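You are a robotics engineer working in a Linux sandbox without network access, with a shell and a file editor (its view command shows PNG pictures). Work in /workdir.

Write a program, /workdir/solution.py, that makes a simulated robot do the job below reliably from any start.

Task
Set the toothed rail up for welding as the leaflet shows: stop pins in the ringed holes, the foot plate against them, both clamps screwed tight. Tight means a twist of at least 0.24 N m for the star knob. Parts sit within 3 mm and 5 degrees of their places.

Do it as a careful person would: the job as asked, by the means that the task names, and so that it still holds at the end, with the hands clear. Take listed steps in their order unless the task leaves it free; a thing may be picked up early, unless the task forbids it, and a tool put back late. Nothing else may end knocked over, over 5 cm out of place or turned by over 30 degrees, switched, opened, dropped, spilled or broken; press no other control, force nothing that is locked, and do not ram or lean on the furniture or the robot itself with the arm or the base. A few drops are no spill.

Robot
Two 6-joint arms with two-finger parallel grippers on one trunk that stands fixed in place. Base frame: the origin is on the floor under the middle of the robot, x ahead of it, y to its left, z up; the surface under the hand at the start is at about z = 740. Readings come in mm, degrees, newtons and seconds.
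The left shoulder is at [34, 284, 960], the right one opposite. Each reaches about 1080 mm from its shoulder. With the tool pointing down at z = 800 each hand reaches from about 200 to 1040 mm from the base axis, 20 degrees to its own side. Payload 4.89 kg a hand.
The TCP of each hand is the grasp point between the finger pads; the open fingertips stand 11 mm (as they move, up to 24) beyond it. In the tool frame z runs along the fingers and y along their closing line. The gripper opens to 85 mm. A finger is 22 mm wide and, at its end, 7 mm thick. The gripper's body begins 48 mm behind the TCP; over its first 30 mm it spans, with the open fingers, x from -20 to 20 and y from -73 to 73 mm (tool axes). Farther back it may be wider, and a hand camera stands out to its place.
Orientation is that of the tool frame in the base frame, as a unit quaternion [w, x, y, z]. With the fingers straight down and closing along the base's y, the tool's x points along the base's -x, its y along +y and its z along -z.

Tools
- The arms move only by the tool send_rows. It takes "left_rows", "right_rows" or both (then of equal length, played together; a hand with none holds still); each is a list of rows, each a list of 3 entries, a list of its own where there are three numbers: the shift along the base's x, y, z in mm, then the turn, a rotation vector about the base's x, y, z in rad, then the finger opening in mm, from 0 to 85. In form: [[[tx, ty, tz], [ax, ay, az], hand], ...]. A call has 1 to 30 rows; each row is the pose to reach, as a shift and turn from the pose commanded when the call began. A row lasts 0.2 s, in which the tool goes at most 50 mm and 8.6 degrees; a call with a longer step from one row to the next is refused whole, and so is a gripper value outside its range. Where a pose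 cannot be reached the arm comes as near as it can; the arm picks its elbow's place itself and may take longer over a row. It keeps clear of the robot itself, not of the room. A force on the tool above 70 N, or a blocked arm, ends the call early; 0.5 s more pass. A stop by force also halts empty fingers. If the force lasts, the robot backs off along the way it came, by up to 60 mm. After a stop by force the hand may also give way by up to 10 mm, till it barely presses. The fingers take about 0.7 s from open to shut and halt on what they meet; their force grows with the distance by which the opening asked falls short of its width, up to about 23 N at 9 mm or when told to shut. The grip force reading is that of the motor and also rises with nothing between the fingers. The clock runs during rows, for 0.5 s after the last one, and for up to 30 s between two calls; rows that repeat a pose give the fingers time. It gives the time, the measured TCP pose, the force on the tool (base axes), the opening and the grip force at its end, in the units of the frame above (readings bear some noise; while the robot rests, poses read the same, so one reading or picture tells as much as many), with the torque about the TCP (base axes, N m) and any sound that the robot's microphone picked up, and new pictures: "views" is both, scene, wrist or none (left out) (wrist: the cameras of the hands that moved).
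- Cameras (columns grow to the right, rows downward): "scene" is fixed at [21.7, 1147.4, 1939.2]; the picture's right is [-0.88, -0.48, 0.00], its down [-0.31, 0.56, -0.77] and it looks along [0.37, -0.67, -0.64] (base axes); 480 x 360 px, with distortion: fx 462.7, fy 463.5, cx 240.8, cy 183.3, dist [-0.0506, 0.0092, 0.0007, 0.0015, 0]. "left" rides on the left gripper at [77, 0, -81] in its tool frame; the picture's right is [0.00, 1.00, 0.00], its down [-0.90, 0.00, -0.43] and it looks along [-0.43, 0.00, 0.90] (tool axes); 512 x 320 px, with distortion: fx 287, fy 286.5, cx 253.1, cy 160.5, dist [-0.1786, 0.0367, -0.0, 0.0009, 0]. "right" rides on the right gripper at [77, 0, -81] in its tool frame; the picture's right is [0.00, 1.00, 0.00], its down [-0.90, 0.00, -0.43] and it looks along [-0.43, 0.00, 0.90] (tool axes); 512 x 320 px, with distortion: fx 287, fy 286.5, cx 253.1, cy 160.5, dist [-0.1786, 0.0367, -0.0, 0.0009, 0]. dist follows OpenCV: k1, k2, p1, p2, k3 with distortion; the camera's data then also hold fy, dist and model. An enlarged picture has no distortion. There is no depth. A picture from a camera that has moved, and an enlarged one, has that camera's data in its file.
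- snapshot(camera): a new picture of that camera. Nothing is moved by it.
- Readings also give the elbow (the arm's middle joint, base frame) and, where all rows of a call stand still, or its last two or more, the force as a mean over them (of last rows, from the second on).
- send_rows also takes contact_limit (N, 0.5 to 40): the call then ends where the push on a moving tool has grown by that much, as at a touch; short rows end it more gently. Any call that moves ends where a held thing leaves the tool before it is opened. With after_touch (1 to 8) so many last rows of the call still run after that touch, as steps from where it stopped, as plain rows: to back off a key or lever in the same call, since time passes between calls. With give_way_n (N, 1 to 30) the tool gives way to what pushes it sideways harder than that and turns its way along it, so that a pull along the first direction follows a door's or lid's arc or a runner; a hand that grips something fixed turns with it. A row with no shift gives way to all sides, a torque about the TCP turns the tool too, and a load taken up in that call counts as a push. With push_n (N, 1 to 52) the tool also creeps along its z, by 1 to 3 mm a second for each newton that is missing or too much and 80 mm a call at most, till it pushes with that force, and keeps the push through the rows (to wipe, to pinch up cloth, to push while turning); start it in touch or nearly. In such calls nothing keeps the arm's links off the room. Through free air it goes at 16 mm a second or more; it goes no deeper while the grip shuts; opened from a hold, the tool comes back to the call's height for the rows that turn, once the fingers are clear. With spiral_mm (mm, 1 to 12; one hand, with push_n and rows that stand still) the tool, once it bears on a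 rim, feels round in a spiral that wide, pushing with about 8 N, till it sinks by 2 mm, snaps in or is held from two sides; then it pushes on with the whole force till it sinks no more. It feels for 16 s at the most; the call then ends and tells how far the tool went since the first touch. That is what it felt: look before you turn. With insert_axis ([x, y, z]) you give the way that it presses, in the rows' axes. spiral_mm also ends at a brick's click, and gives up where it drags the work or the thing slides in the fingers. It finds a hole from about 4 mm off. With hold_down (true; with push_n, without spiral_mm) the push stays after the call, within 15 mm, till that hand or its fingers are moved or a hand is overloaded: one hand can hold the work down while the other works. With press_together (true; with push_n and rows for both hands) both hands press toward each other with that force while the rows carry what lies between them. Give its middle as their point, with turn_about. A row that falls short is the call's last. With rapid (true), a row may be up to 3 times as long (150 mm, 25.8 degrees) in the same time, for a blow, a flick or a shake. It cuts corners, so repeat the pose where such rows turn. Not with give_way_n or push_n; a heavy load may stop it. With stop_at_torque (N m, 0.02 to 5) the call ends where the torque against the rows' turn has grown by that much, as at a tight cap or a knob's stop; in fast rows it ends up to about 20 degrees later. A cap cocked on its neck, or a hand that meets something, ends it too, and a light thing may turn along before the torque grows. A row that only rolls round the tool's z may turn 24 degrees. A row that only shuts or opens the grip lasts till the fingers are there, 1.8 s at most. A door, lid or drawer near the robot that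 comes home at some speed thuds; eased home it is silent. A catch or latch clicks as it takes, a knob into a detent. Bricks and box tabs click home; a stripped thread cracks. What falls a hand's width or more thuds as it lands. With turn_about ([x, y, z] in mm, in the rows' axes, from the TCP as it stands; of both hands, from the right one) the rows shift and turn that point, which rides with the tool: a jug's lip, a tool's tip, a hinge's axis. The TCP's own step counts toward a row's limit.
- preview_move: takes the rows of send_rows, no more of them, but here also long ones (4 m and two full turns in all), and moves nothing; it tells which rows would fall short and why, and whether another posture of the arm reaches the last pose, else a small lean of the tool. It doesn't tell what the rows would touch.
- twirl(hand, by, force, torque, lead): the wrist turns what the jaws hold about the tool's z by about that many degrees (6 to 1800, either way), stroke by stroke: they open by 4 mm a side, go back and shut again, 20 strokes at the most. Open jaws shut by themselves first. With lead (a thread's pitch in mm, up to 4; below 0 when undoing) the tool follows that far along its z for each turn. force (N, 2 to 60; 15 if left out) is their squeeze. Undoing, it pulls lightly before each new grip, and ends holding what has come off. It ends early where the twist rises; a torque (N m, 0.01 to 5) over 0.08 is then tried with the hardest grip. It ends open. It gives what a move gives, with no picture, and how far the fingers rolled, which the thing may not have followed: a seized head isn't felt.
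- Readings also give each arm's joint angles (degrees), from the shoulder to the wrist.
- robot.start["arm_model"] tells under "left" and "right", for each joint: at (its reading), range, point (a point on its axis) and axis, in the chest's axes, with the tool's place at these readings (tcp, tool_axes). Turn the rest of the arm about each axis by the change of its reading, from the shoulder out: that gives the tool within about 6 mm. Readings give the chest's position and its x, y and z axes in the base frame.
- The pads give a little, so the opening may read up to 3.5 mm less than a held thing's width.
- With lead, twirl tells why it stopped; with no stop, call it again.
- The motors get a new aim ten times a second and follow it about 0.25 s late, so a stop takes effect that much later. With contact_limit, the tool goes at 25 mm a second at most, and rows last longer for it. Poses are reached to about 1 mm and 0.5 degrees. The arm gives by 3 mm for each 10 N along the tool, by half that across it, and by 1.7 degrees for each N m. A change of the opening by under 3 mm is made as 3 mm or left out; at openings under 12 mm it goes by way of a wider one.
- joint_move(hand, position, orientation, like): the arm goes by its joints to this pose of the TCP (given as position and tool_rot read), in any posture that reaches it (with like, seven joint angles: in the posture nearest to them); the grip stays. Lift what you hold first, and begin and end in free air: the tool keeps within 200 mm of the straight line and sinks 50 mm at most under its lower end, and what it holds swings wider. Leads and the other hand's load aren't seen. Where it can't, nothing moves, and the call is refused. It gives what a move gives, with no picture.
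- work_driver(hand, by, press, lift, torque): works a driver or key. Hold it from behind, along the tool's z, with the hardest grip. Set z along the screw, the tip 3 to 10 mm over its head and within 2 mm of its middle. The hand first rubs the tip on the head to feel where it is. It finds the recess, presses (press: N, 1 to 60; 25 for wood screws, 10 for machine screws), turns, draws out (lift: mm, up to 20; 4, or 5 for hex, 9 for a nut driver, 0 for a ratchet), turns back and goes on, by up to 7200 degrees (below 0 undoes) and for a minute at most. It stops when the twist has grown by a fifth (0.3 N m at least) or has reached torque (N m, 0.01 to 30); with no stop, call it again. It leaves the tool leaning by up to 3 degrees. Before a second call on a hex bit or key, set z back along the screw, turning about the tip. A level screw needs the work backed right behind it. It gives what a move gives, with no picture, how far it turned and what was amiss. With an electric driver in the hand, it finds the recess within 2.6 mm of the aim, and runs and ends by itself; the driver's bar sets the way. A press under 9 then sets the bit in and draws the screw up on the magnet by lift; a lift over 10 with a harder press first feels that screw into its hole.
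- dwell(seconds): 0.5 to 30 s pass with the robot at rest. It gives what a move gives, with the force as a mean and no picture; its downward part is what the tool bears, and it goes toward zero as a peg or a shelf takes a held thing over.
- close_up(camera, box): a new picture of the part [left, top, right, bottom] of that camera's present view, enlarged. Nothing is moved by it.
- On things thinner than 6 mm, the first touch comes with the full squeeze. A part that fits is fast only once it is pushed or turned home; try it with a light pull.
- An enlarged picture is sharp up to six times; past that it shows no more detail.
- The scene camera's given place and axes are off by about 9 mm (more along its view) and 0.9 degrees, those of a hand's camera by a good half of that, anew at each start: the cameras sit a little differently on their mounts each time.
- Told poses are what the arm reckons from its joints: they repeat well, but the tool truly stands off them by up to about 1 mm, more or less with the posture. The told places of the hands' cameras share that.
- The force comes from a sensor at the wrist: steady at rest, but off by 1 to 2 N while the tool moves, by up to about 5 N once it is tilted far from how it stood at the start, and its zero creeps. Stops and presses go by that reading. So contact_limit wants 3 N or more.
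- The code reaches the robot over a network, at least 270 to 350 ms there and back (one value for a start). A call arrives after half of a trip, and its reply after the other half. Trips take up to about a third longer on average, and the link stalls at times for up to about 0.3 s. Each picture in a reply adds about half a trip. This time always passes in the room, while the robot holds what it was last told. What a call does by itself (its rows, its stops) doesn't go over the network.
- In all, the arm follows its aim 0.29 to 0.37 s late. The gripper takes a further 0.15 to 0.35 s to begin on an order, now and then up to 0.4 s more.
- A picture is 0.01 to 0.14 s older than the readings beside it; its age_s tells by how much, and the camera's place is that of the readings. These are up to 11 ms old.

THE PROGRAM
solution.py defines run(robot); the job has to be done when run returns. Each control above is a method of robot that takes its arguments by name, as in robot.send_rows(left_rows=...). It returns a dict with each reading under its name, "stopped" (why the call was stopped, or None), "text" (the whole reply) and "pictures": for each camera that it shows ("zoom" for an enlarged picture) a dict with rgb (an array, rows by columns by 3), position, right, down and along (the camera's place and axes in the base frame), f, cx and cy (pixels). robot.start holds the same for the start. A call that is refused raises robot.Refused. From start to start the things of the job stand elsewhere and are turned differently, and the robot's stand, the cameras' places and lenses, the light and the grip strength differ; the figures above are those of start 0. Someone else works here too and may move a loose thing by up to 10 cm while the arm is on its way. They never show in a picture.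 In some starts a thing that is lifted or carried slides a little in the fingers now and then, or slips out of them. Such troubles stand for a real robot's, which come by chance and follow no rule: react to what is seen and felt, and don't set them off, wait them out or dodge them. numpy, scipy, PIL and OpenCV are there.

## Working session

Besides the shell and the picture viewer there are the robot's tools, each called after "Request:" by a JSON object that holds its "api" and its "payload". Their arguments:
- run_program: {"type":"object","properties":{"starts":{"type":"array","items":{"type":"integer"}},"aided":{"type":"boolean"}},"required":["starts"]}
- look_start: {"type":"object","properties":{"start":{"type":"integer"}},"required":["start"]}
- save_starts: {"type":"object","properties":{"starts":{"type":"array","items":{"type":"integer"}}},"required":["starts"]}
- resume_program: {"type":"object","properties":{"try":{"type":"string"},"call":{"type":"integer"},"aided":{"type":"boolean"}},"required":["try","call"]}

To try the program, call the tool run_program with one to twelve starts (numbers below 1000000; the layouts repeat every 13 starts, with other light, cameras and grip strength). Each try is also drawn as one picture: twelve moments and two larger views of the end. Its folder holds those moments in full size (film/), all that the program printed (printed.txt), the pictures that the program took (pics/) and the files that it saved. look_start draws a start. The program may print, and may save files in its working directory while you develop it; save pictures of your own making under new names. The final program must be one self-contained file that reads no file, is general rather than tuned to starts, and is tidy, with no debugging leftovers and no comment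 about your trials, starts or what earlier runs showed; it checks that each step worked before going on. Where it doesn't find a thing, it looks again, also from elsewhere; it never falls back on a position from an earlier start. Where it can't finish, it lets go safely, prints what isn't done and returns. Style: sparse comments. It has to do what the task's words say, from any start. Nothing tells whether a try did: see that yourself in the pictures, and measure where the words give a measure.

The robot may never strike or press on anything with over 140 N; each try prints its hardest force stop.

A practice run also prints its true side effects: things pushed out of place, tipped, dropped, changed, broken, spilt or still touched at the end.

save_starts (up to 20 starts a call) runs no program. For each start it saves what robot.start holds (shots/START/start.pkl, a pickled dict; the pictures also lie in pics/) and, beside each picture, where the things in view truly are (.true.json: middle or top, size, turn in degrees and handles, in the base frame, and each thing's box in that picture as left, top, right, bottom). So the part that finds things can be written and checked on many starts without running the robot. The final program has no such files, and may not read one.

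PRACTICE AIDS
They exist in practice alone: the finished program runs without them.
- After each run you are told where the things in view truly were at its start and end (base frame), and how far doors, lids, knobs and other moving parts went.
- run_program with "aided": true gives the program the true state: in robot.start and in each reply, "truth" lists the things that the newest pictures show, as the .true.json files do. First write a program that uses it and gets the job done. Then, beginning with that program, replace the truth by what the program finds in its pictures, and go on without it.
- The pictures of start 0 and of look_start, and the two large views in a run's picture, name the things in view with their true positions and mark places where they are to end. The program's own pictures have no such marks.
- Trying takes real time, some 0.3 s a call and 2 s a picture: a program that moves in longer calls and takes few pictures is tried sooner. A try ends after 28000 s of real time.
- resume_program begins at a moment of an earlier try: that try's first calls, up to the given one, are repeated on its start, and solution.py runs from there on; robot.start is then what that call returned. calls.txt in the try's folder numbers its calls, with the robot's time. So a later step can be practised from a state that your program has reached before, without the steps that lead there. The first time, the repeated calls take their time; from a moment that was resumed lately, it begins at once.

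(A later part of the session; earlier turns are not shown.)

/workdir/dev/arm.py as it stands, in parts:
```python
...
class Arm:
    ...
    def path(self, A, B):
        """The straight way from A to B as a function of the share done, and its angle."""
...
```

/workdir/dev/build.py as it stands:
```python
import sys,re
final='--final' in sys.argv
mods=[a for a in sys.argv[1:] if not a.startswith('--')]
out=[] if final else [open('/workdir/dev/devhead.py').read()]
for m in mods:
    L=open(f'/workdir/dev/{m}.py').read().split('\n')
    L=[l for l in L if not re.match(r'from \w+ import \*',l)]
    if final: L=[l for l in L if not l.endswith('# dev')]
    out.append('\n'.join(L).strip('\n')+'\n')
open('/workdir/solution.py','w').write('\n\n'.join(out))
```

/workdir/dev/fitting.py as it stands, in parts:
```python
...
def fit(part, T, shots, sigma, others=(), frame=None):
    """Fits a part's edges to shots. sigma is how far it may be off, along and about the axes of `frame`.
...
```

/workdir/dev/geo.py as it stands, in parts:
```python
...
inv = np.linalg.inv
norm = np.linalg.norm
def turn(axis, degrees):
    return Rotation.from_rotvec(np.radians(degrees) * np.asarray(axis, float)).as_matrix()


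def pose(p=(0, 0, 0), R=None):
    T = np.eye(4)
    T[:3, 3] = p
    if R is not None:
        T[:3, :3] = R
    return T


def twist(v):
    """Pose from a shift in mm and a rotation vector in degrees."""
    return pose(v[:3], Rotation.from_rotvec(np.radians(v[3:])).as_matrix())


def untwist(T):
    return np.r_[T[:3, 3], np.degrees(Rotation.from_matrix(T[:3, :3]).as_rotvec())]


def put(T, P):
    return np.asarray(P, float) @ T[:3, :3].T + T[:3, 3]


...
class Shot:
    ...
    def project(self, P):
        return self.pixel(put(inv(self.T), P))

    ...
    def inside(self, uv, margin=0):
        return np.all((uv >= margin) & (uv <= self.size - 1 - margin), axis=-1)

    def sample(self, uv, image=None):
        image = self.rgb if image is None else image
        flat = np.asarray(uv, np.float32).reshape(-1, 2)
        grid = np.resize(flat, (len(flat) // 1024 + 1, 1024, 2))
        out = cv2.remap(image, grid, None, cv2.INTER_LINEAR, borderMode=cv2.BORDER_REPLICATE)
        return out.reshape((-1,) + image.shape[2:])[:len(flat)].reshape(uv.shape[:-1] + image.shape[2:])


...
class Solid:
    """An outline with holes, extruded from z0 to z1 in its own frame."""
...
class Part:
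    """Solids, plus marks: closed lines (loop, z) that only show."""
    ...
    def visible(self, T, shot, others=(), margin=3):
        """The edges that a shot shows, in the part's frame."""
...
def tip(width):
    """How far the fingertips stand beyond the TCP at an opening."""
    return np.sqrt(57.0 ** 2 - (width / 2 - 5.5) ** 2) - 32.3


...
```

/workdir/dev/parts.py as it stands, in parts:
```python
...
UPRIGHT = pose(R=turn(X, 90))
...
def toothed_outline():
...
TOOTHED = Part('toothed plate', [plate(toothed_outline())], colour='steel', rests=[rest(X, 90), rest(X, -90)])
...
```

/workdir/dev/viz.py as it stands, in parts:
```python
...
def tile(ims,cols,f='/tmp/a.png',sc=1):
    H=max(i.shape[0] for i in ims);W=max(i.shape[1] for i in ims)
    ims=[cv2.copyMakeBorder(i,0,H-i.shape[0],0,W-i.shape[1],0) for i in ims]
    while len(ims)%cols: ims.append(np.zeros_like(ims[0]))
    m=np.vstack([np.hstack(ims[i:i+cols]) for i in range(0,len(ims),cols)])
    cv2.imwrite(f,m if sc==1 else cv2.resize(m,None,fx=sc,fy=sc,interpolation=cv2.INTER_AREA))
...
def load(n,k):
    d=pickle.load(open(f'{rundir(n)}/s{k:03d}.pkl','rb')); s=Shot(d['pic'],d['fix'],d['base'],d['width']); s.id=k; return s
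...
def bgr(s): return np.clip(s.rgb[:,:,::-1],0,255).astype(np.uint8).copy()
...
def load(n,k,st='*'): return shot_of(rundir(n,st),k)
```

View /tmp/a.png

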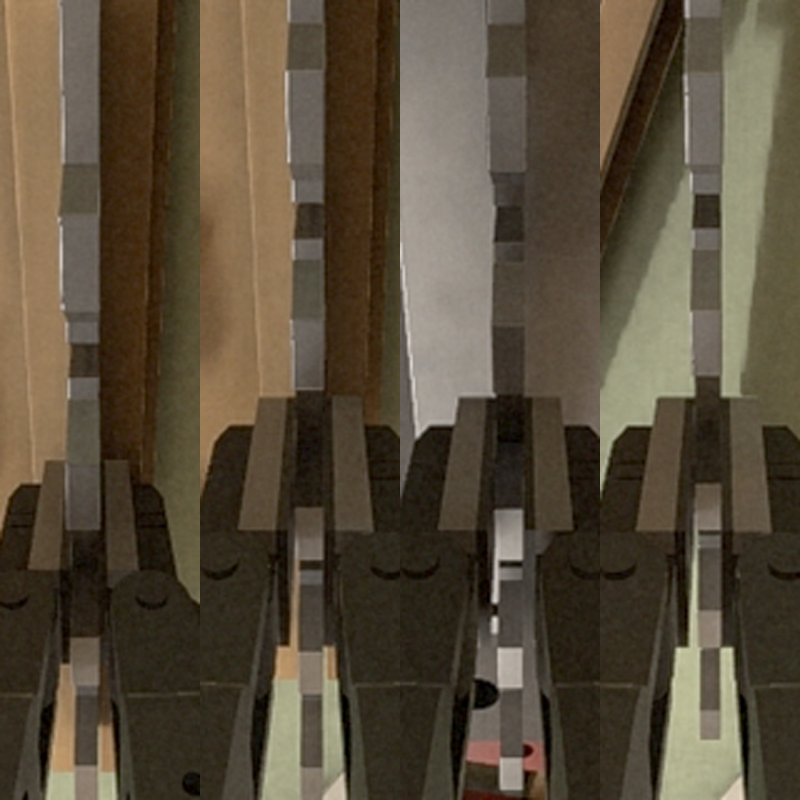

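```bash
cd /workdir/dev; cat > /tmp/q.py <<'E'
import sys; sys.path.insert(0,'/workdir/dev')
from viz import *
from work import *
import parts
G=twist([-5,0,41.62,0,180,0])
def mk(step,n):
    s=Solid([toothed_outline()],-2.5,2.5,UPRIGHT,step=step); s.step=5/n-1e-6
    return Part('t',[s])
for part in (TOOTHED,mk(4,5),mk(10,5)):
  for k in (64,65,68):
    s=load(17,k,44); pads=s.tool@pose((tip(5)-8)*Z)
    out=[]
    for p in range(-30,31,5):
        T0=pads@pose(R=turn(Y,p))@inv(pads)@s.tool@inv(G)
        T,q=fit(part,T0,[s],[3,.4,4,.2,2,.3],(),pads)
        out.append((q,untwist(inv(pads)@T@G@inv(s.tool)@pads)[[0,2,4]]))
    out.sort(key=lambda o:-o[0]); print(k,[('%.2f'%q,v.round(1).tolist()) for q,v in out[:5]], '%.2f'%fit(part,s.tool@inv(G),[s],[.6,.4,.05,.2,.4,.3],(),pads)[1])
E
python3 /tmp/q.py
```

```text
64 [('0.72', [0.8, 2.7, 20.1]), ('0.72', [0.4, 2.1, -30.0]), ('0.69', [-1.6, -1.1, 15.2]), ('0.69', [0.4, 1.2, -25.3]), ('0.69', [-0.2, 1.7, -15.3])] 0.59
65 [('0.62', [1.5, 2.9, 19.7]), ('0.60', [-0.7, -1.2, 15.2]), ('0.60', [-0.8, 0.4, -29.6]), ('0.58', [-0.3, 0.9, -15.3]), ('0.57', [-1.1, 2.3, -9.7])] 0.50
68 [('0.70', [1.5, 3.4, 20.0]), ('0.64', [0.4, -1.0, 29.9]), ('0.63', [-0.1, -1.4, 24.4]), ('0.60', [-1.8, 0.6, 15.6]), ('0.58', [-0.8, 0.5, -30.0])] 0.51
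64 [('0.60', [0.8, 2.5, 20.7]), ('0.58', [-1.9, -1.0, 15.0]), ('0.58', [1.4, 1.1, 26.1]), ('0.57', [-5.2, -1.7, -29.8]), ('0.56', [-2.0, 6.8, 2.0])] 0.42
65 [('0.54', [-1.2, -2.0, 16.5]), ('0.52', [-0.3, 0.3, -16.0]), ('0.49', [-2.2, -6.3, 20.6]), ('0.47', [-0.1, -0.1, -19.3]), ('0.47', [-0.8, 0.4, -29.5])] 0.37
68 [('0.59', [0.7, 3.1, 20.8]), ('0.54', [0.9, -3.1, 25.1]), ('0.51', [-1.4, -4.7, 28.7]), ('0.49', [3.5, 3.6, -10.5]), ('0.49', [1.1, -0.9, -24.2])] 0.40
64 [('0.52', [0.8, 2.4, 20.7]), ('0.50', [1.5, 1.0, 26.1]), ('0.48', [-1.9, -1.0, 15.0]), ('0.48', [0.4, -0.4, -15.7]), ('0.47', [-3.5, -1.2, 11.8])] 0.30
65 [('0.50', [-1.2, -2.0, 16.6]), ('0.45', [-0.3, 0.3, -16.0]), ('0.44', [2.1, -4.5, -2.0]), ('0.43', [-2.7, -4.5, 20.7]), ('0.41', [-4.0, -1.0, 32.2])] 0.26
68 [('0.53', [0.9, 2.9, 20.9]), ('0.50', [-0.4, 0.2, 24.9]), ('0.44', [3.5, 3.6, -10.4]), ('0.43', [1.1, -0.8, -24.3]), ('0.41', [3.0, 1.4, -0.2])] 0.31
```

```bash
cd /workdir/dev; for s in 33 34 37 38 41; do grep -h "plan toothed\|in hand toothed\|SLID toothed" ../runs/017_start$s/trace.txt | head -4 | awk -v s=$s '{printf "%s ", (NR==1? s" "$0 : $NF)} END {print ""}' | cut -c1-150; done; cat > /tmp/q.py <<'E'
import sys; sys.path.insert(0,'/workdir/dev')
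from viz import *
from work import *
G=twist([-5,0,41.62,0,180,0])
ims=[]
def draw(s,T):
    im=cv2.resize(np.clip(255*(bgr(s)/255)**0.7,0,255).astype(np.uint8),None,fx=3,fy=3,interpolation=cv2.INTER_CUBIC)
    P,t=TOOTHED.visible(T,s); P=P[np.abs(t[:,1])>.9]; P=P[P[:,1]>0]
    for u in (s.project(put(T,P))+.5)*3-.5: cv2.line(im,(740,int(u[1])),(755,int(u[1])),(0,255,0),1)
    return im[:,690:860]
for k,v in ((63,(0,0,0)),(64,(0,0,0)),(64,(.8,2.5,20.7)),(65,(0,0,0)),(65,(-1.2,-2,16.5)),(68,(.9,2.9,20.9))):
    s=load(17,k,44); pads=s.tool@pose((tip(5)-8)*Z)
    ims.append(draw(s,pads@twist([v[0],0,v[1],0,v[2],0])@inv(pads)@s.tool@inv(G)))
tile(ims,6)
E
python3 /tmp/q.py
```

```text
33 plan toothed plate True 0.3 [ -5.     0.    41.62 180.    -0.     0.  ] (17, 17) 64 65 66 
34 plan toothed plate True 0.3 [ -5.     0.    41.62   0.   180.     0.  ] (17, 17) 65 66 67 
37 plan toothed plate True 0.3 [ -5.     0.    41.62 180.    -0.     0.  ] (17, 17) 65 66 67 
38 plan toothed plate True 0.3 [ -5.     0.    41.62 180.    -0.     0.  ] (17, 17) 66 67 68 
41 plan toothed plate True 0.3 [ -5.     0.    41.62   0.   180.     0.  ] (17, 17) 64 65 66 
```

View /tmp/a.png

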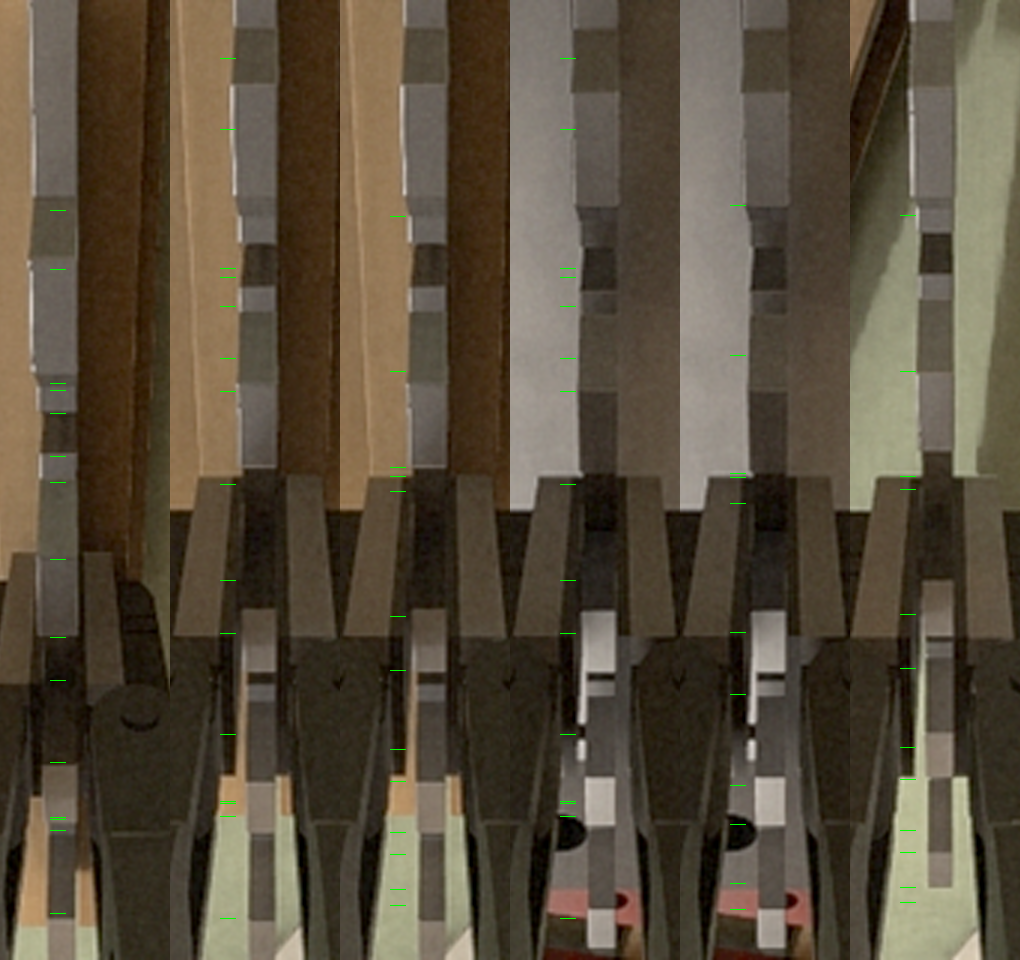

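```bash
cd /workdir/dev; cat > /tmp/q.py <<'E'
import sys; sys.path.insert(0,'/workdir/dev')
from viz import *
from work import *
def scan(n,k,st,G):
    s=load(n,k,st); pads=s.tool@pose((tip(5)-8)*Z)
    out=[]
    for p in np.arange(-24,24.1,1):
      for z0 in (0,10,20):
        T0=pads@twist([0,0,z0,0,p,0])@inv(pads)@s.tool@inv(G)
        P,t=TOOTHED.visible(T0,s); P=P[(np.abs(t[:,1])>.9)]
        W=put(T0,P)
        xs,zs=np.meshgrid(np.arange(-8,8.1,.33),np.arange(-5,5,.5))
        D=(xs.ravel()[:,None]*pads[:3,0]+zs.ravel()[:,None]*pads[:3,2])
        uv=s.project(W[None]+D[:,None])
        g=norm(gaussian_filter1d(cv2.blur(s.tone,(3,1)),1.0,axis=0,order=1),axis=2).astype(np.float32); g=g/(g+3)
        m=(s.sample(uv,g)*s.inside(uv)).mean(1); i=m.argmax()
        out.append((m[i],xs.ravel()[i],z0+zs.ravel()[i],p,len(P)))
    out.sort(key=lambda o:-o[0]); print(st,k,np.array(out[:5]).round(2).tolist())
for k in (63,64,65,68): scan(17,k,44,twist([-5,0,41.62,0,180,0]))
for k in (65,66): scan(17,k,34,twist([-5,0,41.62,0,180,0]))
for k in (64,65): scan(17,k,33,twist([-5,0,41.62,180,0,0]))
E
python3 /tmp/q.py
```

```text
44 63 [[0.67, 1.57, -2.0, 0.0, 30.0], [0.65, 0.25, -1.0, -1.0, 30.0], [0.64, 2.23, -2.5, 1.0, 30.0], [0.63, -0.41, -0.5, -2.0, 30.0], [0.6, 2.56, -2.5, 2.0, 28.0]]
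44 64 [[0.71, 1.57, 20.5, 0.0, 38.0], [0.69, 2.23, 20.0, 1.0, 36.0], [0.67, 0.91, 21.5, -1.0, 38.0], [0.61, 3.22, 19.0, 2.0, 36.0], [0.59, -0.41, 23.0, -2.0, 38.0]]
44 65 [[0.75, 2.23, 20.5, 2.0, 36.0], [0.72, 2.89, 19.5, 3.0, 36.0], [0.71, 1.24, 21.5, 1.0, 36.0], [0.63, 0.25, 23.0, 0.0, 38.0], [0.63, 5.53, 16.5, 4.0, 38.0]]
44 68 [[0.64, 5.53, 24.5, 7.0, 34.0], [0.61, 5.53, 24.5, 6.0, 36.0], [0.58, 6.19, 23.5, 8.0, 34.0], [0.53, 7.51, 22.0, 9.0, 32.0], [0.52, -3.05, 14.5, 2.0, 32.0]]
34 65 [[0.7, 1.57, -1.5, 1.0, 26.0], [0.7, 0.91, -1.0, 0.0, 26.0], [0.64, 0.25, -1.0, -1.0, 28.0], [0.63, 2.23, -1.5, 2.0, 26.0], [0.63, -0.41, -1.0, -2.0, 28.0]]
34 66 [[0.73, 1.24, -2.0, 0.0, 26.0], [0.73, 1.57, -1.5, 1.0, 26.0], [0.68, 0.25, -1.0, -1.0, 28.0], [0.67, 2.23, -1.5, 2.0, 26.0], [0.64, -0.41, -1.0, -2.0, 28.0]]
33 64 [[0.64, 0.25, 0.0, -1.0, 28.0], [0.6, -0.41, 0.0, -2.0, 28.0], [0.59, 0.58, 0.0, 0.0, 28.0], [0.59, 1.24, -0.5, 1.0, 26.0], [0.52, 1.57, 0.5, 2.0, 26.0]]
33 65 [[0.67, 0.25, 0.0, -1.0, 28.0], [0.62, 0.58, 0.0, 0.0, 28.0], [0.62, -0.41, 0.0, -2.0, 28.0], [0.62, 1.24, -0.5, 1.0, 26.0], [0.53, 1.57, 0.5, 2.0, 26.0]]
```

```bash
cd /workdir/dev; wc -l *.py; cat mk.sh; cat geo.py parts.py arm.py
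```

```text
   167 arm.py
    54 base.py
    10 build.py
    55 c1.py
     8 c2.py
    15 c3.py
     4 c4.py
    70 calib.py
    15 devhead.py
    17 e1.py
    46 e2.py
    15 e3.py
    47 fitting.py
   305 geo.py
   269 job.py
   245 job_old.py
    12 mk.py
    61 parts.py
   125 plan.py
     8 show.py
   132 sight.py
  1296 solution_014.py
    29 t1.py
     6 t2.py
    41 t3.py
    26 t4.py
     2 t5.py
    25 t6.py
    44 viz.py
   295 work.py
   142 work_old.py
  3586 total
cd /workdir/dev; python3 build.py geo parts arm calib fitting sight plan job work "$@" && python3 -c "import ast;ast.parse(open('/workdir/solution.py').read())" && wc -l /workdir/solution.py
case "$*" in *--noscrew*) sed -i 's/^SCREW = True/SCREW = False/' /workdir/solution.py;; esac
python3 -m pyflakes /workdir/solution.py 2>/dev/null | grep -v "undefined name 'log'\|'record'\|'extra'"
import collections
import functools
import itertools

import cv2
import numpy as np
from scipy.ndimage import gaussian_filter1d
from scipy.spatial.transform import Rotation

X, Y, Z = np.eye(3)
inv = np.linalg.inv
norm = np.linalg.norm


def turn(axis, degrees):
    return Rotation.from_rotvec(np.radians(degrees) * np.asarray(axis, float)).as_matrix()


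def pose(p=(0, 0, 0), R=None):
    T = np.eye(4)
    T[:3, 3] = p
    if R is not None:
        T[:3, :3] = R
    return T


def twist(v):
    """Pose from a shift in mm and a rotation vector in degrees."""
    return pose(v[:3], Rotation.from_rotvec(np.radians(v[3:])).as_matrix())


def untwist(T):
    return np.r_[T[:3, 3], np.degrees(Rotation.from_matrix(T[:3, :3]).as_rotvec())]


def put(T, P):
    return np.asarray(P, float) @ T[:3, :3].T + T[:3, 3]


def unit(v):
    return v / np.maximum(norm(v, axis=-1, keepdims=True), 1e-9)


def heading(v):
    return float(np.degrees(np.arctan2(v[1], v[0])))


def wrap(angle, period=360.0):
    return (angle + period / 2) % period - period / 2


def circle(radius, centre=(0, 0), n=36):
    a = np.arange(n) * 2 * np.pi / n
    return np.c_[np.cos(a), np.sin(a)] * radius + centre


def rect(x0, x1, y0, y1):
    return np.array([[x0, y0], [x1, y0], [x1, y1], [x0, y1]], float)


DOWN = np.diag([-1.0, 1.0, -1.0])
MOUNT = pose((77, 0, -81.5), turn(Z, 90) @ turn(X, -25.5))


class Shot:
    """One picture of a hand camera, placed in the world by that arm's calibration."""

    def __init__(self, pic, fix, base, width, table=None):
        self.rgb = np.asarray(pic['rgb'])[:, :, :3].astype(np.float32)
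        self.tone = 10 * np.sqrt(self.rgb + 8)
        axes = np.stack([pic['right'], pic['down'], pic['along']], 1).astype(float)
        self.told = pose(pic['position'], Rotation.from_matrix(axes).as_matrix())
        self.f = np.array([pic['f'], pic.get('fy', pic['f'])], float)
        self.c = np.array([pic['cx'], pic['cy']], float) - 0.5
        self.dist = np.asarray(pic.get('dist', np.zeros(5)), float)
        self.size = np.array(self.rgb.shape[1::-1])
        self.width, self.table, self.colours = width, table, None
        self.correct(fix, base)

    def correct(self, fix, base):
        self.T = base @ self.told @ fix
        self.tool = base @ self.told @ inv(MOUNT)
        self.eye = self.T[:3, 3]
        self.screens = [(fingers(round(self.width)), self.tool)]

    def pixel(self, Q):
        """Pixels of points given in the camera's frame."""
        z = np.maximum(Q[..., 2], 1e-3)
        x, y = np.clip(Q[..., 0] / z, -2.5, 2.5), np.clip(Q[..., 1] / z, -2.5, 2.5)
        k1, k2, p1, p2, k3 = self.dist
        r2 = x * x + y * y
        k = 1 + r2 * (k1 + r2 * (k2 + r2 * k3))
        u = x * k + 2 * p1 * x * y + p2 * (r2 + 2 * x * x)
        v = y * k + 2 * p2 * x * y + p1 * (r2 + 2 * y * y)
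        return np.stack([u, v], -1) * self.f + self.c

    def project(self, P):
        return self.pixel(put(inv(self.T), P))

    def ray(self, uv):
        K = np.array([[self.f[0], 0, self.c[0]], [0, self.f[1], self.c[1]], [0, 0, 1]])
        xy = cv2.undistortPointsIter(np.asarray(uv, float).reshape(-1, 1, 2), K, self.dist, None, None,
                                     (cv2.TERM_CRITERIA_COUNT, 20, 0))[:, 0]
        return np.c_[xy, np.ones(len(xy))] @ self.T[:3, :3].T

    def at_height(self, uv, z):
        d = self.ray(uv)
        return self.eye + d * ((z - self.eye[2]) / np.minimum(d[:, 2], -1e-3))[:, None]

    def inside(self, uv, margin=0):
        return np.all((uv >= margin) & (uv <= self.size - 1 - margin), axis=-1)

    def sample(self, uv, image=None):
        image = self.rgb if image is None else image
        flat = np.asarray(uv, np.float32).reshape(-1, 2)
        grid = np.resize(flat, (len(flat) // 1024 + 1, 1024, 2))
        out = cv2.remap(image, grid, None, cv2.INTER_LINEAR, borderMode=cv2.BORDER_REPLICATE)
        return out.reshape((-1,) + image.shape[2:])[:len(flat)].reshape(uv.shape[:-1] + image.shape[2:])


def along(loop, step, closed=True):
    """Evenly spaced points of a polygon, with the tangents there."""
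    a = loop if closed else loop[:-1]
    d = (np.roll(loop, -1, 0) - loop)[:len(a)]
    length = norm(d, axis=1)
    ends = np.cumsum(length)
    n = max(int(ends[-1] / step), 2)
    s = (np.arange(n) + 0.5) * ends[-1] / n
    i = np.searchsorted(ends, s)
    t = d[i] / length[i, None]
    return a[i] + t * (s - ends[i] + length[i])[:, None], t


class Solid:
    """An outline with holes, extruded from z0 to z1 in its own frame."""
    CELL = 0.25

    def __init__(self, loops, z0, z1, frame=None, step=2.0, ends=(0, 1)):
        self.loops, self.z, self.step = [np.asarray(l, float) for l in loops], (z0, z1), step
        self.frame = np.eye(4) if frame is None else frame
        self.low = self.loops[0].min(0) - 1
        size = ((self.loops[0].max(0) + 1 - self.low) / self.CELL).astype(int)
        mask = np.zeros(size[::-1], np.uint8)
        for k, loop in enumerate(self.loops):
            cv2.fillPoly(mask, [np.round((loop - self.low) / self.CELL * 8).astype(np.int32)], int(k == 0), shift=3)
        self.mask = cv2.erode(mask, np.ones((3, 3), np.uint8)).astype(bool)
        first = self.loops[0]
        self.outline = np.vstack([np.linspace(a, b, int(norm(b - a) / 25) + 1, endpoint=False)
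                                  for a, b in zip(first, np.roll(first, -1, 0))])
        rims = [along(loop, step) for loop in self.loops]
        p, t = np.vstack([r[0] for r in rims]), np.vstack([r[1] for r in rims])
        self.rim = [(np.c_[p, np.full(len(p), self.z[e])], np.c_[t, np.zeros(len(p))]) for e in ends]

    def skin(self):
        """Points all over the surface."""
        face = np.argwhere(self.mask[::6, ::6])[:, ::-1] * 6 * self.CELL + self.low
        line = along(self.loops[0], 1.0)[0]
        layers = [(face, z) for z in self.z] + [(line, z) for z in np.linspace(*self.z, int(self.z[1] - self.z[0]) + 2)]
        return put(self.frame, np.vstack([np.c_[p, np.full(len(p), z)] for p, z in layers]))

    def hides(self, P, eye):
        back = inv(self.frame)
        P, eye = put(back, P), put(back, eye)
        d = eye - P
        low = np.r_[self.low + 1, self.z[0] + 0.2]
        high = np.r_[self.loops[0].max(0), self.z[1] - 0.2]
        safe = np.where(np.abs(d) < 1e-9, 1e-9, d)
        a, b = (low - P) / safe, (high - P) / safe
        t0, t1 = np.maximum(np.minimum(a, b).max(1), 0), np.minimum(np.maximum(a, b).min(1), 1)
        hit = np.flatnonzero(t1 > t0)
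        t = t0[hit, None] + (t1 - t0)[hit, None] * np.linspace(0.01, 0.99, 14)
        ij = np.round((P[hit, None, :2] + t[..., None] * d[hit, None, :2] - self.low) / self.CELL).astype(int)
        ij = np.clip(ij, 0, np.array(self.mask.shape[::-1]) - 1)
        out = np.zeros(len(P), bool)
        out[hit] = self.mask[ij[..., 1], ij[..., 0]].any(1)
        return out

    def edges(self, eye):
        """Rims, sharp corners and the outline of round sides, as points and tangents."""
        eye = put(inv(self.frame), eye)
        found = list(self.rim)
        n = max(int((self.z[1] - self.z[0]) / self.step), 1)
        zs = self.z[0] + (np.arange(n) + 0.5) * (self.z[1] - self.z[0]) / n
        for loop in self.loops:
            after = unit(np.roll(loop, -1, 0) - loop)
            before, sight = np.roll(after, 1, 0), eye[:2] - loop
            sides = [t[:, 0] * sight[:, 1] - t[:, 1] * sight[:, 0] for t in (before, after)]
            corners = loop[((after * before).sum(1) < 0.85) | (sides[0] * sides[1] < 0)]
            P = np.c_[np.repeat(corners, n, 0), np.tile(zs, len(corners))]
            found.append((P, np.tile(Z, (len(P), 1))))
        return put(self.frame, np.vstack([f[0] for f in found])), np.vstack([f[1] for f in found]) @ self.frame[:3, :3].T


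class Part:
    """Solids, plus marks: closed lines (loop, z) that only show."""

    def __init__(self, name, solids, marks=(), step=2.0, colour='grey', rests=()):
        self.name, self.solids, self.colour, self.rests = name, solids, colour, rests
        self.marks = [(np.c_[p, np.full(len(p), z)], np.c_[t, np.zeros(len(p))])
                      for loop, z in marks for p, t in [along(loop, step)]]
        self.hull = np.vstack([put(s.frame, np.c_[s.loops[0], np.full(len(s.loops[0]), z)])
                               for s in solids for z in s.z])
        self.middle = (self.hull.min(0) + self.hull.max(0)) / 2
        self.radius = norm(self.hull - self.middle, axis=1).max()

    def skin(self):
        return np.vstack([s.skin() for s in self.solids])

    def hides(self, T, P, eye):
        back = inv(T)
        P, eye = put(back, P), put(back, eye)
        return np.any([s.hides(P, eye) for s in self.solids], axis=0)

    def visible(self, T, shot, others=(), margin=3):
        """The edges that a shot shows, in the part's frame."""
        found = [s.edges(put(inv(T), shot.eye)) for s in self.solids] + self.marks
        P, t = np.vstack([f[0] for f in found]), np.vstack([f[1] for f in found])
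        W = put(T, P)
        keep = shot.inside(shot.project(W), margin)
        keep &= np.abs((unit(W - shot.eye) * (t @ T[:3, :3].T)).sum(1)) < 0.97
        for part, place in [(self, T), *shot.screens, *others]:
            if keep.any():
                keep[keep] = ~part.hides(place, W[keep], shot.eye)
        return P[keep], t[keep]


def normals(shot, W, t):
    uv = shot.project(W)
    d = unit(shot.project(W + 0.1 * t) - uv)
    return uv, np.stack([-d[:, 1], d[:, 0]], 1)


def profiles(shot, uv, n, reach):
    """Edge strength across each edge point, every half pixel."""
    s = np.arange(-reach - 2, reach + 2.01, 0.5)
    line = uv[:, None] + s[:, None] * n[:, None]
    t = np.stack([n[:, 1], -n[:, 0]], 1)[:, None]
    tone = sum(shot.sample(line + k * t, shot.tone) for k in (-1.2, 0, 1.2)) / 3
    return s, 2 * norm(gaussian_filter1d(tone, 1.3, axis=1, order=1, mode='nearest'), axis=2)


def match(shot, uv, n, reach):
    """Offset of the likeliest edge along each normal, and its weight."""
    s, g = profiles(shot, uv, n, reach)
    mid = g[:, 1:-1]
    peak = (mid >= g[:, :-2]) & (mid > g[:, 2:]) & (np.abs(s[1:-1]) <= reach)
    merit = peak * np.sqrt(mid) * np.exp(-0.5 * (s[1:-1] / (0.6 * reach)) ** 2)
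    k, rows = merit.argmax(1) + 1, np.arange(len(uv))
    a, b, c = g[rows, k - 1], g[rows, k], g[rows, k + 1]
    offset = s[k] + 0.25 * (a - c) / np.minimum(a - 2 * b + c, -1e-6)
    return offset, np.clip((b - 2.0) / 6.0, 0, 1) * (merit.max(1) > 0)


def solve(residual, weight, sigma, scale, start=None, rounds=4):
    """Robust Gauss-Newton; sigma is each parameter's prior spread about zero."""
    x = np.zeros(len(sigma)) if start is None else start.copy()
    free = np.flatnonzero(sigma)
    r = residual(x)
    J = np.stack([(residual(x + 1e-3 * np.eye(len(x))[k]) - r) / 1e-3 for k in free], 1)
    prior = 1 / np.asarray(sigma, float)[free] ** 2
    step = np.zeros(len(free))
    for _ in range(rounds):
        w = weight / (1 + ((r + J @ step) / scale) ** 2) ** 2 / scale ** 2
        step = -np.linalg.solve(J.T @ (J * w[:, None]) + np.diag(prior), J.T @ (w * r) + prior * x[free])
    x[free] += step
    return x


def tip(width):
    """How far the fingertips stand beyond the TCP at an opening."""
    return np.sqrt(57.0 ** 2 - (width / 2 - 5.5) ** 2) - 32.3


def box(x0, x1, y0, y1, z0, z1, **options):
    return Solid([rect(x0, x1, y0, y1)], z0, z1, **options)


def finger_boxes(width):
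    h, e = width / 2, tip(width)
    half = [(11, h, h + 7, e - 38, e), (11, h + 5, h + 14, e - 46, e - 6), (14, h + 3, h + 32, e - 58, e - 43),
            (14, h + 3, (h + 32 + max(68, h + 33)) / 2, e - 72, e - 56), (20, 8, max(68, h + 33), -95, e - 70)]
    return [(-x, x, *sorted((side * y0, side * y1)), z0, z1) for x, y0, y1, z0, z1 in half for side in (-1, 1)]


@functools.lru_cache(None)
def fingers(width):
    """The fingers, a little too large, as something that hides the view."""
    return Part('fingers', [box(x0 - 1.5, x1 + 1.5, y0 - 0.8, y1 + 0.8, z0, z1 + 1.5, step=50)
                            for x0, x1, y0, y1, z0, z1 in finger_boxes(width)[:6]])


@functools.lru_cache(None)
def hand_points(width):
    """Points all over the hand and wrist, in the tool's frame."""
    rest = [(-20, 20, -45, 45, -100, -48), (-38, 38, -38, 38, -200, -98), (62, 100, -22, 22, -120, -80),
            (-57, -32, -20, 20, -124, -84), (-60, 60, -60, 60, -300, -190)]
    points = []
    for k, b in enumerate(finger_boxes(width) + rest):
        step = 2.5 if k < 4 else 6 if k < 14 else 20
        b = np.array(b) + (k >= 4) * np.tile([-2, 2], 3)
        G = np.stack(np.meshgrid(*[np.linspace(b[i], b[i + 1], int((b[i + 1] - b[i]) / step) + 2)
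                                   for i in (0, 2, 4)]), -1).reshape(-1, 3)
        points.append(G[((G == b[::2]) | (G == b[1::2])).any(1)])
    return np.vstack(points)
from geo import *  # dev


TABLE_Z = 740.0
FIXTURE_HEIGHT = 36.6
RINGS = np.array([[-125, -25, 0], [-75, 25, 0], [25, 25, 0]], float)
STUDS = np.array([[-100, -55, 0], [50, -55, 0]], float)
STUD_TOP = 30.0
FOOT_PLACE = np.array([-13.2, -11.9, 0])
UPRIGHT = pose(R=turn(X, 90))
Rest = collections.namedtuple('Rest', 'R period raised stable')


def plate(*loops):
    return Solid(loops, -2.5, 2.5, UPRIGHT)


def toothed_outline():
    line = [(-100, 0), (-82, 0), (-82, -7), (-62, -7), (-62, 0), (40, 0), (40, -7), (70, -7), (70, 0), (87, 0), (87, 42)]
    for x, notch in ((74.5, None), (39.9, 23), (5.3, None), (-29.3, -47), (-63.9, None)):
        line += [(x + 10.7, 42), (x + 6, 54), (x - 6, 54), (x - 10.7, 42)]
        if notch:
            line += [(notch + 3, 42), (notch + 3, 21), (notch - 3, 21), (notch - 3, 42)]
    return line + [(-100, 42)]


def star_outline():
    corners = [(r, 60 * k + a) for k in range(6) for r, a in ((20, -7.8), (20, 7.8), (15, 22.4), (15, 37.6))]
    return [r * turn(Z, a)[:2, 0] for r, a in corners]


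def rest(axis=Z, angle=0.0, period=360.0, raised=0.0, stable=True):
    """A way to rest: a part's tilt, the turn after which it looks the same, and its height over the surface."""
    return Rest(turn(axis, angle), period, raised, stable)


FIXTURE = Part('fixture', [box(-150, 150, -100, 100, -12, 0, step=4, ends=(1,))],
               marks=[(circle(r, c[:2]), 0.3) for c in RINGS for r in (12.3, 15.5)])
STUD = Part('stud', [Solid([circle(4)], 0, STUD_TOP)])
PIN = Part('stop pin', [Solid([circle(12)], 0, 23, step=1.5), Solid([circle(7.8)], -13.2, 0, step=1.5, ends=(0,))],
           marks=[(circle(10.9), 24)], step=1.5, colour='brass', rests=[rest(period=1), rest(Y, 90), rest(Y, 180, 1)])
FOOT = Part('foot plate', [Solid([rect(-100, 100, -25, 25), rect(-82.5, -61.5, -3, 3), rect(39.5, 70.5, -3, 3),
                                  rect(86.5, 92.5, -10.5, 10.5)], 0, 8)], colour='steel', rests=[rest(raised=12, stable=False), rest()])
TOOTHED = Part('toothed plate', [plate(toothed_outline())], colour='steel', rests=[rest(X, 90), rest(X, -90)])
RIB = Part('rib', [plate([(-24, 0), (-3, 0), (-3, 21.5), (3, 21.5), (3, 0), (24, 0), (24, 36), (18, 42), (-18, 42),
                          (-24, 36)])], colour='steel', rests=[rest(X, 90)])
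END = Part('end plate', [plate(np.vstack([[(-24, 0), (-10, 0), (-10, -7), (10, -7), (10, 0), (24, 0)],
                                          circle(24, (0, 40))[:19]]), circle(5, (0, 48)))], colour='steel', rests=[rest(X, 90)])
CLAMP = Part('clamp', [Solid([rect(-28, 30, -11, 11), circle(4.75)], 8, 20, step=1.5),
                       box(-28, -18, -11, 11, 0, 8, step=1.5, ends=(0,))], colour='red',
             rests=[rest(stable=False), rest(Y, 9.5), rest(X, 90), rest(X, -90), rest(X, 180)])
KNOB = Part('star knob', [Solid([star_outline()], 9, 25, step=1.5), Solid([circle(9)], 0, 9, step=1.5, ends=(0,))],
            colour='dark', rests=[rest(period=60), rest(X, 180, 60)])
HOLDER = Part('plate holder', [box(-115, 115, -50, 50, 0, 6, step=4)] +
              [box(-115, 115, y - 5, y + 5, 6, 22, step=4, ends=(1,)) for y in (-40.3, -23.7, 23.7, 40.3)],
              colour='wood', rests=[rest(period=180)])
BLOCK = Part('pin block', [box(-85, 85, -22, 22, 0, 22, step=3)], colour='wood', rests=[rest(period=180)])
BATTEN = Part('batten', [box(-55, 55, -8, 8, 0, 8, step=3)], colour='wood', rests=[rest(period=180)])
LEAFLET = Part('leaflet', [Solid([[(0, 0), (193, 0), (193, 265)]], -210, 210, pose(R=turn(Z, 90) @ turn(X, 90)), step=20)])
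PLATES = (TOOTHED, END, RIB)
COUNTS = {PIN: 3, FOOT: 1, TOOTHED: 1, END: 1, RIB: 2, CLAMP: 2, KNOB: 2, HOLDER: 1, BLOCK: 1, BATTEN: 2}
from parts import *  # dev


class GiveUp(Exception):
    """A step that cannot be finished."""


class Arm:
    """One arm. Poses are in the world frame, which calibration ties to the fixture."""

    def __init__(self, robot, name):
        self.robot, self.name = robot, name
        self.side = 1 if name == 'left' else -1
        start = robot.start
        model = start['arm_model'][name]
        chest = pose(start['chest position'], np.transpose(start['chest axes']))
        self.used = [k for k, axis in enumerate(model['axis']) if any(axis)]
        self.axes = unit(np.array(model['axis'])[self.used] @ chest[:3, :3].T)
        self.pivots = put(chest, np.array(model['point'])[self.used])
        self.zero, self.range = np.array(model['at'])[self.used], np.array(model['range'])[self.used]
        self.tcp = chest @ pose(model['tcp'], Rotation.from_matrix(np.transpose(model['tool_axes'])).as_matrix())
        self.fix, self.base, self.bias, self.table = np.eye(4), np.eye(4), np.zeros(3), None
        self.read(start)
        self.opening = self.width
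        self.wide = Shot(start['pictures'][name], self.fix, self.base, self.width)
        self.T = self.wide.tool
        self.bias = self.T[:3, 3] - self.felt[:3, 3]
        self.sightings, self.moved = 0, False

    def read(self, reply):
        w, x, y, z = reply[self.name + '_tool_rot']
        self.felt = self.base @ pose(reply[self.name + '_position'] + self.bias, Rotation.from_quat([x, y, z, w]).as_matrix())
        self.width = float(reply[self.name + '_gripper_width'])
        self.force = np.array(reply[self.name + '_contact_force'], float)
        self.torque = np.array(reply[self.name + '_wrist_torque'], float)
        self.angles = np.array(reply[self.name + '_joint angles'])[self.used]

    def joints(self, T, margin=5.0):
        """Joint angles that give a pose, or None where it is out of reach."""
        q = self.zero.copy()
        roll = heading((self.tcp[:3, :3].T @ T[:3, :3] @ self.swing(T[:3, :3].T @ self.tcp[:3, 2], Z).T)[:, 0])
        q[5] += roll * np.sign(self.axes[5] @ self.tcp[:3, 2])
        for _ in range(30):
            M, axes, pivots = np.eye(4), [], []
            turns = Rotation.from_rotvec(self.axes * np.radians(q - self.zero)[:, None]).as_matrix()
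            for axis, pivot, R in zip(self.axes, self.pivots, turns):
                axes.append(M[:3, :3] @ axis)
                pivots.append(put(M, pivot))
                M = M @ pose(pivot - R @ pivot, R)
            M = M @ self.tcp
            error = np.r_[T[:3, 3] - M[:3, 3], 300 * Rotation.from_matrix(T[:3, :3] @ M[:3, :3].T).as_rotvec()]
            if norm(error) < 0.5:
                q[5] = wrap(q[5])
                room = np.minimum(q - self.range[:, 0], self.range[:, 1] - q)
                return q if room.min() >= margin and room[2] >= 2.5 * margin else None
            J = np.vstack([np.cross(axes, M[:3, 3] - pivots).T, 300 * np.transpose(axes)])
            step = np.degrees(np.linalg.solve(J.T @ J + 30 * np.eye(6), J.T @ error))
            q += step * min(1, 25 / np.abs(step).max())
            q[2] = max(q[2], 3)
        return None

    @staticmethod
    def swing(a, b, share=1.0):
        """The least rotation that takes direction a to b, or a share of it."""
        axis = np.cross(a, b)
        return turn(unit(axis), share * np.degrees(np.arctan2(norm(axis), a @ b)))

    def path(self, A, B):
        """The straight way from A to B as a function of the share done, and its angle."""
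        roll = heading((A[:3, :3].T @ self.swing(B[:3, 2], A[:3, 2]) @ B[:3, :3])[:, 0])
        if abs(roll) > 20:
            ends = [self.joints(T, -5) for T in (A, B)]
            if all(q is not None for q in ends):
                wrist = (ends[1][5] - ends[0][5]) * np.sign(self.axes[5] @ self.tcp[:3, 2])
                roll = wrist + wrap(roll - wrist)
        lean = np.degrees(np.arccos(np.clip(A[:3, 2] @ B[:3, 2], -1, 1)))
        return (lambda s: pose(A[:3, 3] + s * (B[:3, 3] - A[:3, 3]),
                               self.swing(A[:3, 2], B[:3, 2], s) @ A[:3, :3] @ turn(Z, s * roll))), np.hypot(lean, roll)

    def shares(self, A, B, pace, ease=True):
        """Steps along the straight way from A to B, at most `pace` mm and 8 degrees apart."""
        steps = max(norm(B[:3, 3] - A[:3, 3]) / pace, self.path(A, B)[1] / 8.0)
        n = int(np.ceil(steps + ease * min(steps, 2) + 1e-6))
        speed = np.minimum(np.minimum(np.arange(n), np.arange(n)[::-1]) + 1, 3 if ease else 1)
        return np.cumsum(speed) / speed.sum()

    def rows(self, poses, openings):
        back, rows, last = self.base[:3, :3].T, [], np.zeros(3)
        for T, opening in zip(poses, np.broadcast_to(openings, len(poses))):
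            v = back @ Rotation.from_matrix(T[:3, :3] @ self.T[:3, :3].T).as_rotvec()
            last = min(v, v - 2 * np.pi * unit(v), key=lambda w: norm(w - last))
            rows.append([(back @ (T[:3, 3] - self.T[:3, 3])).tolist(), last.tolist(), float(np.clip(opening, 0, 85))])
        return {self.name + '_rows': rows}

    def reaches(self, stops):
        """Whether the robot's own preview lets the arm pass through these poses."""
        poses = [way(s) for A, B in zip([self.T, *stops], stops) for way, angle in [self.path(A, B)]
                 for s in np.linspace(0, 1, int(angle / 70) + 2)[1:]]
        try:
            text = self.robot.preview_move(**self.rows(poses[:30], self.opening))['text']
        except self.robot.Refused as e:
            log('preview refused', e)  # dev
            return True
        if 'fall short' in text: log('preview', text, level=2)  # dev
        return 'would fall short' not in text

    def send(self, poses, openings, **options):
        """Plays poses as rows; True if the call ran to its end."""
        reply = self.robot.send_rows(**self.rows(poses, openings), **options)
        log('send', self.name, len(poses), options, poses[-1][:3, 3] - self.T[:3, 3], 'F', reply[self.name + '_contact_force'], reply[self.name + '_wrist_torque'], 'w', reply[self.name + '_gripper_width'], reply['stopped'] or '', extra(reply), level=2)  # dev
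        self.read(reply)
        self.opening, self.stop, self.moved = float(np.ravel(openings)[-1]), reply['stopped'], True
        if 'out of reach' in reply['text']: log('SHORT', [l[:150] for l in reply['text'].split('\n') if 'out of reach' in l], level=2)  # dev
        if self.stop and 'asked' not in self.stop and 'it sank' not in self.stop: log('STOP', self.stop[:64], self.width, self.felt[:3, 3].round(), self.force, level=2 if 'held' in self.stop else 1)  # dev
        short = 'out of reach' in reply['text'] and np.abs(untwist(inv(poses[-1]) @ self.felt)).max() > 1.5
        if short or 'push_n' in options or 'give_way_n' in options:
            self.T, self.sightings = self.felt, 0
        elif self.stop:
            line = [self.T, *poses]
            shares = np.linspace(0, 1, 21)
            stops = [A @ twist(s * untwist(inv(A) @ B)) for A, B in zip(line, line[1:]) for s in shares]
            near = min(stops, key=lambda T: norm(untwist(inv(T) @ self.felt)))
            self.T = near if norm(near[:3, 3] - self.felt[:3, 3]) < 3 else self.felt
            self.sightings = min(self.sightings, 3 if self.T is near else 0)
        else:
            self.T = poses[-1]
        return not (self.stop or short)

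    def play(self, poses, opening=None, **options):
        opening = self.opening if opening is None else opening
        return all(self.send(poses[k:k + 30], opening, **options) for k in range(0, len(poses), 30))

    def move(self, T, opening=None, pace=40.0, **options):
        """Goes straight to a pose; False if it was stopped."""
        way = self.path(self.T, T)[0]
        return self.play([way(s) for s in self.shares(self.T, T, pace, 'contact_limit' not in options)], opening, **options)

    def shift(self, by, **options):
        return self.move(pose(by) @ self.T, **options)

    def grip(self, opening):
        self.send([self.T, self.T], opening)

    def look(self, at=None, radius=None, free=True):
        """A picture, enlarged about a point if one is given. In free air it also tells where the tool is."""
        if at is None:
            pic = self.robot.snapshot(camera=self.name)['pictures'][self.name]
        else:
            Q = put(inv(self.T @ MOUNT @ self.fix), at)
            size = self.wide.size
            half = np.clip(self.wide.f[0] * radius / norm(Q), size[1] / 10, size[1] / 2) * size / size[1]
            middle = np.clip(self.wide.pixel(Q), half, size - half)
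            pic = self.robot.close_up(camera=self.name, box=np.r_[middle - half, middle + half].round().tolist())['pictures']['zoom']
        shot = Shot(pic, self.fix, self.base, self.width, self.table)
        shot.id = record(self, pic)  # dev
        if free and self.moved:
            # The arm settles up to half a millimetre off its command, so the command is known as a running mean.
            error = untwist(inv(self.T) @ shot.tool)
            self.sightings = 1 if np.abs(error).max() > 1.5 else min(self.sightings + 1, 8)
            self.T, self.moved = self.T @ twist(error / self.sightings), False
        return shot

    def aim(self, at, distance, yaw=0.0, pitch=0.0, above=5.0):
        """The tool pose from which the camera sees a point, `above` degrees over the picture's middle."""
        R = turn(Z, yaw) @ turn(Y, -pitch) @ DOWN
        sight = R @ MOUNT[:3, :3] @ turn(X, above) @ Z
        return pose(at - distance * sight - R @ MOUNT[:3, 3], R)
```

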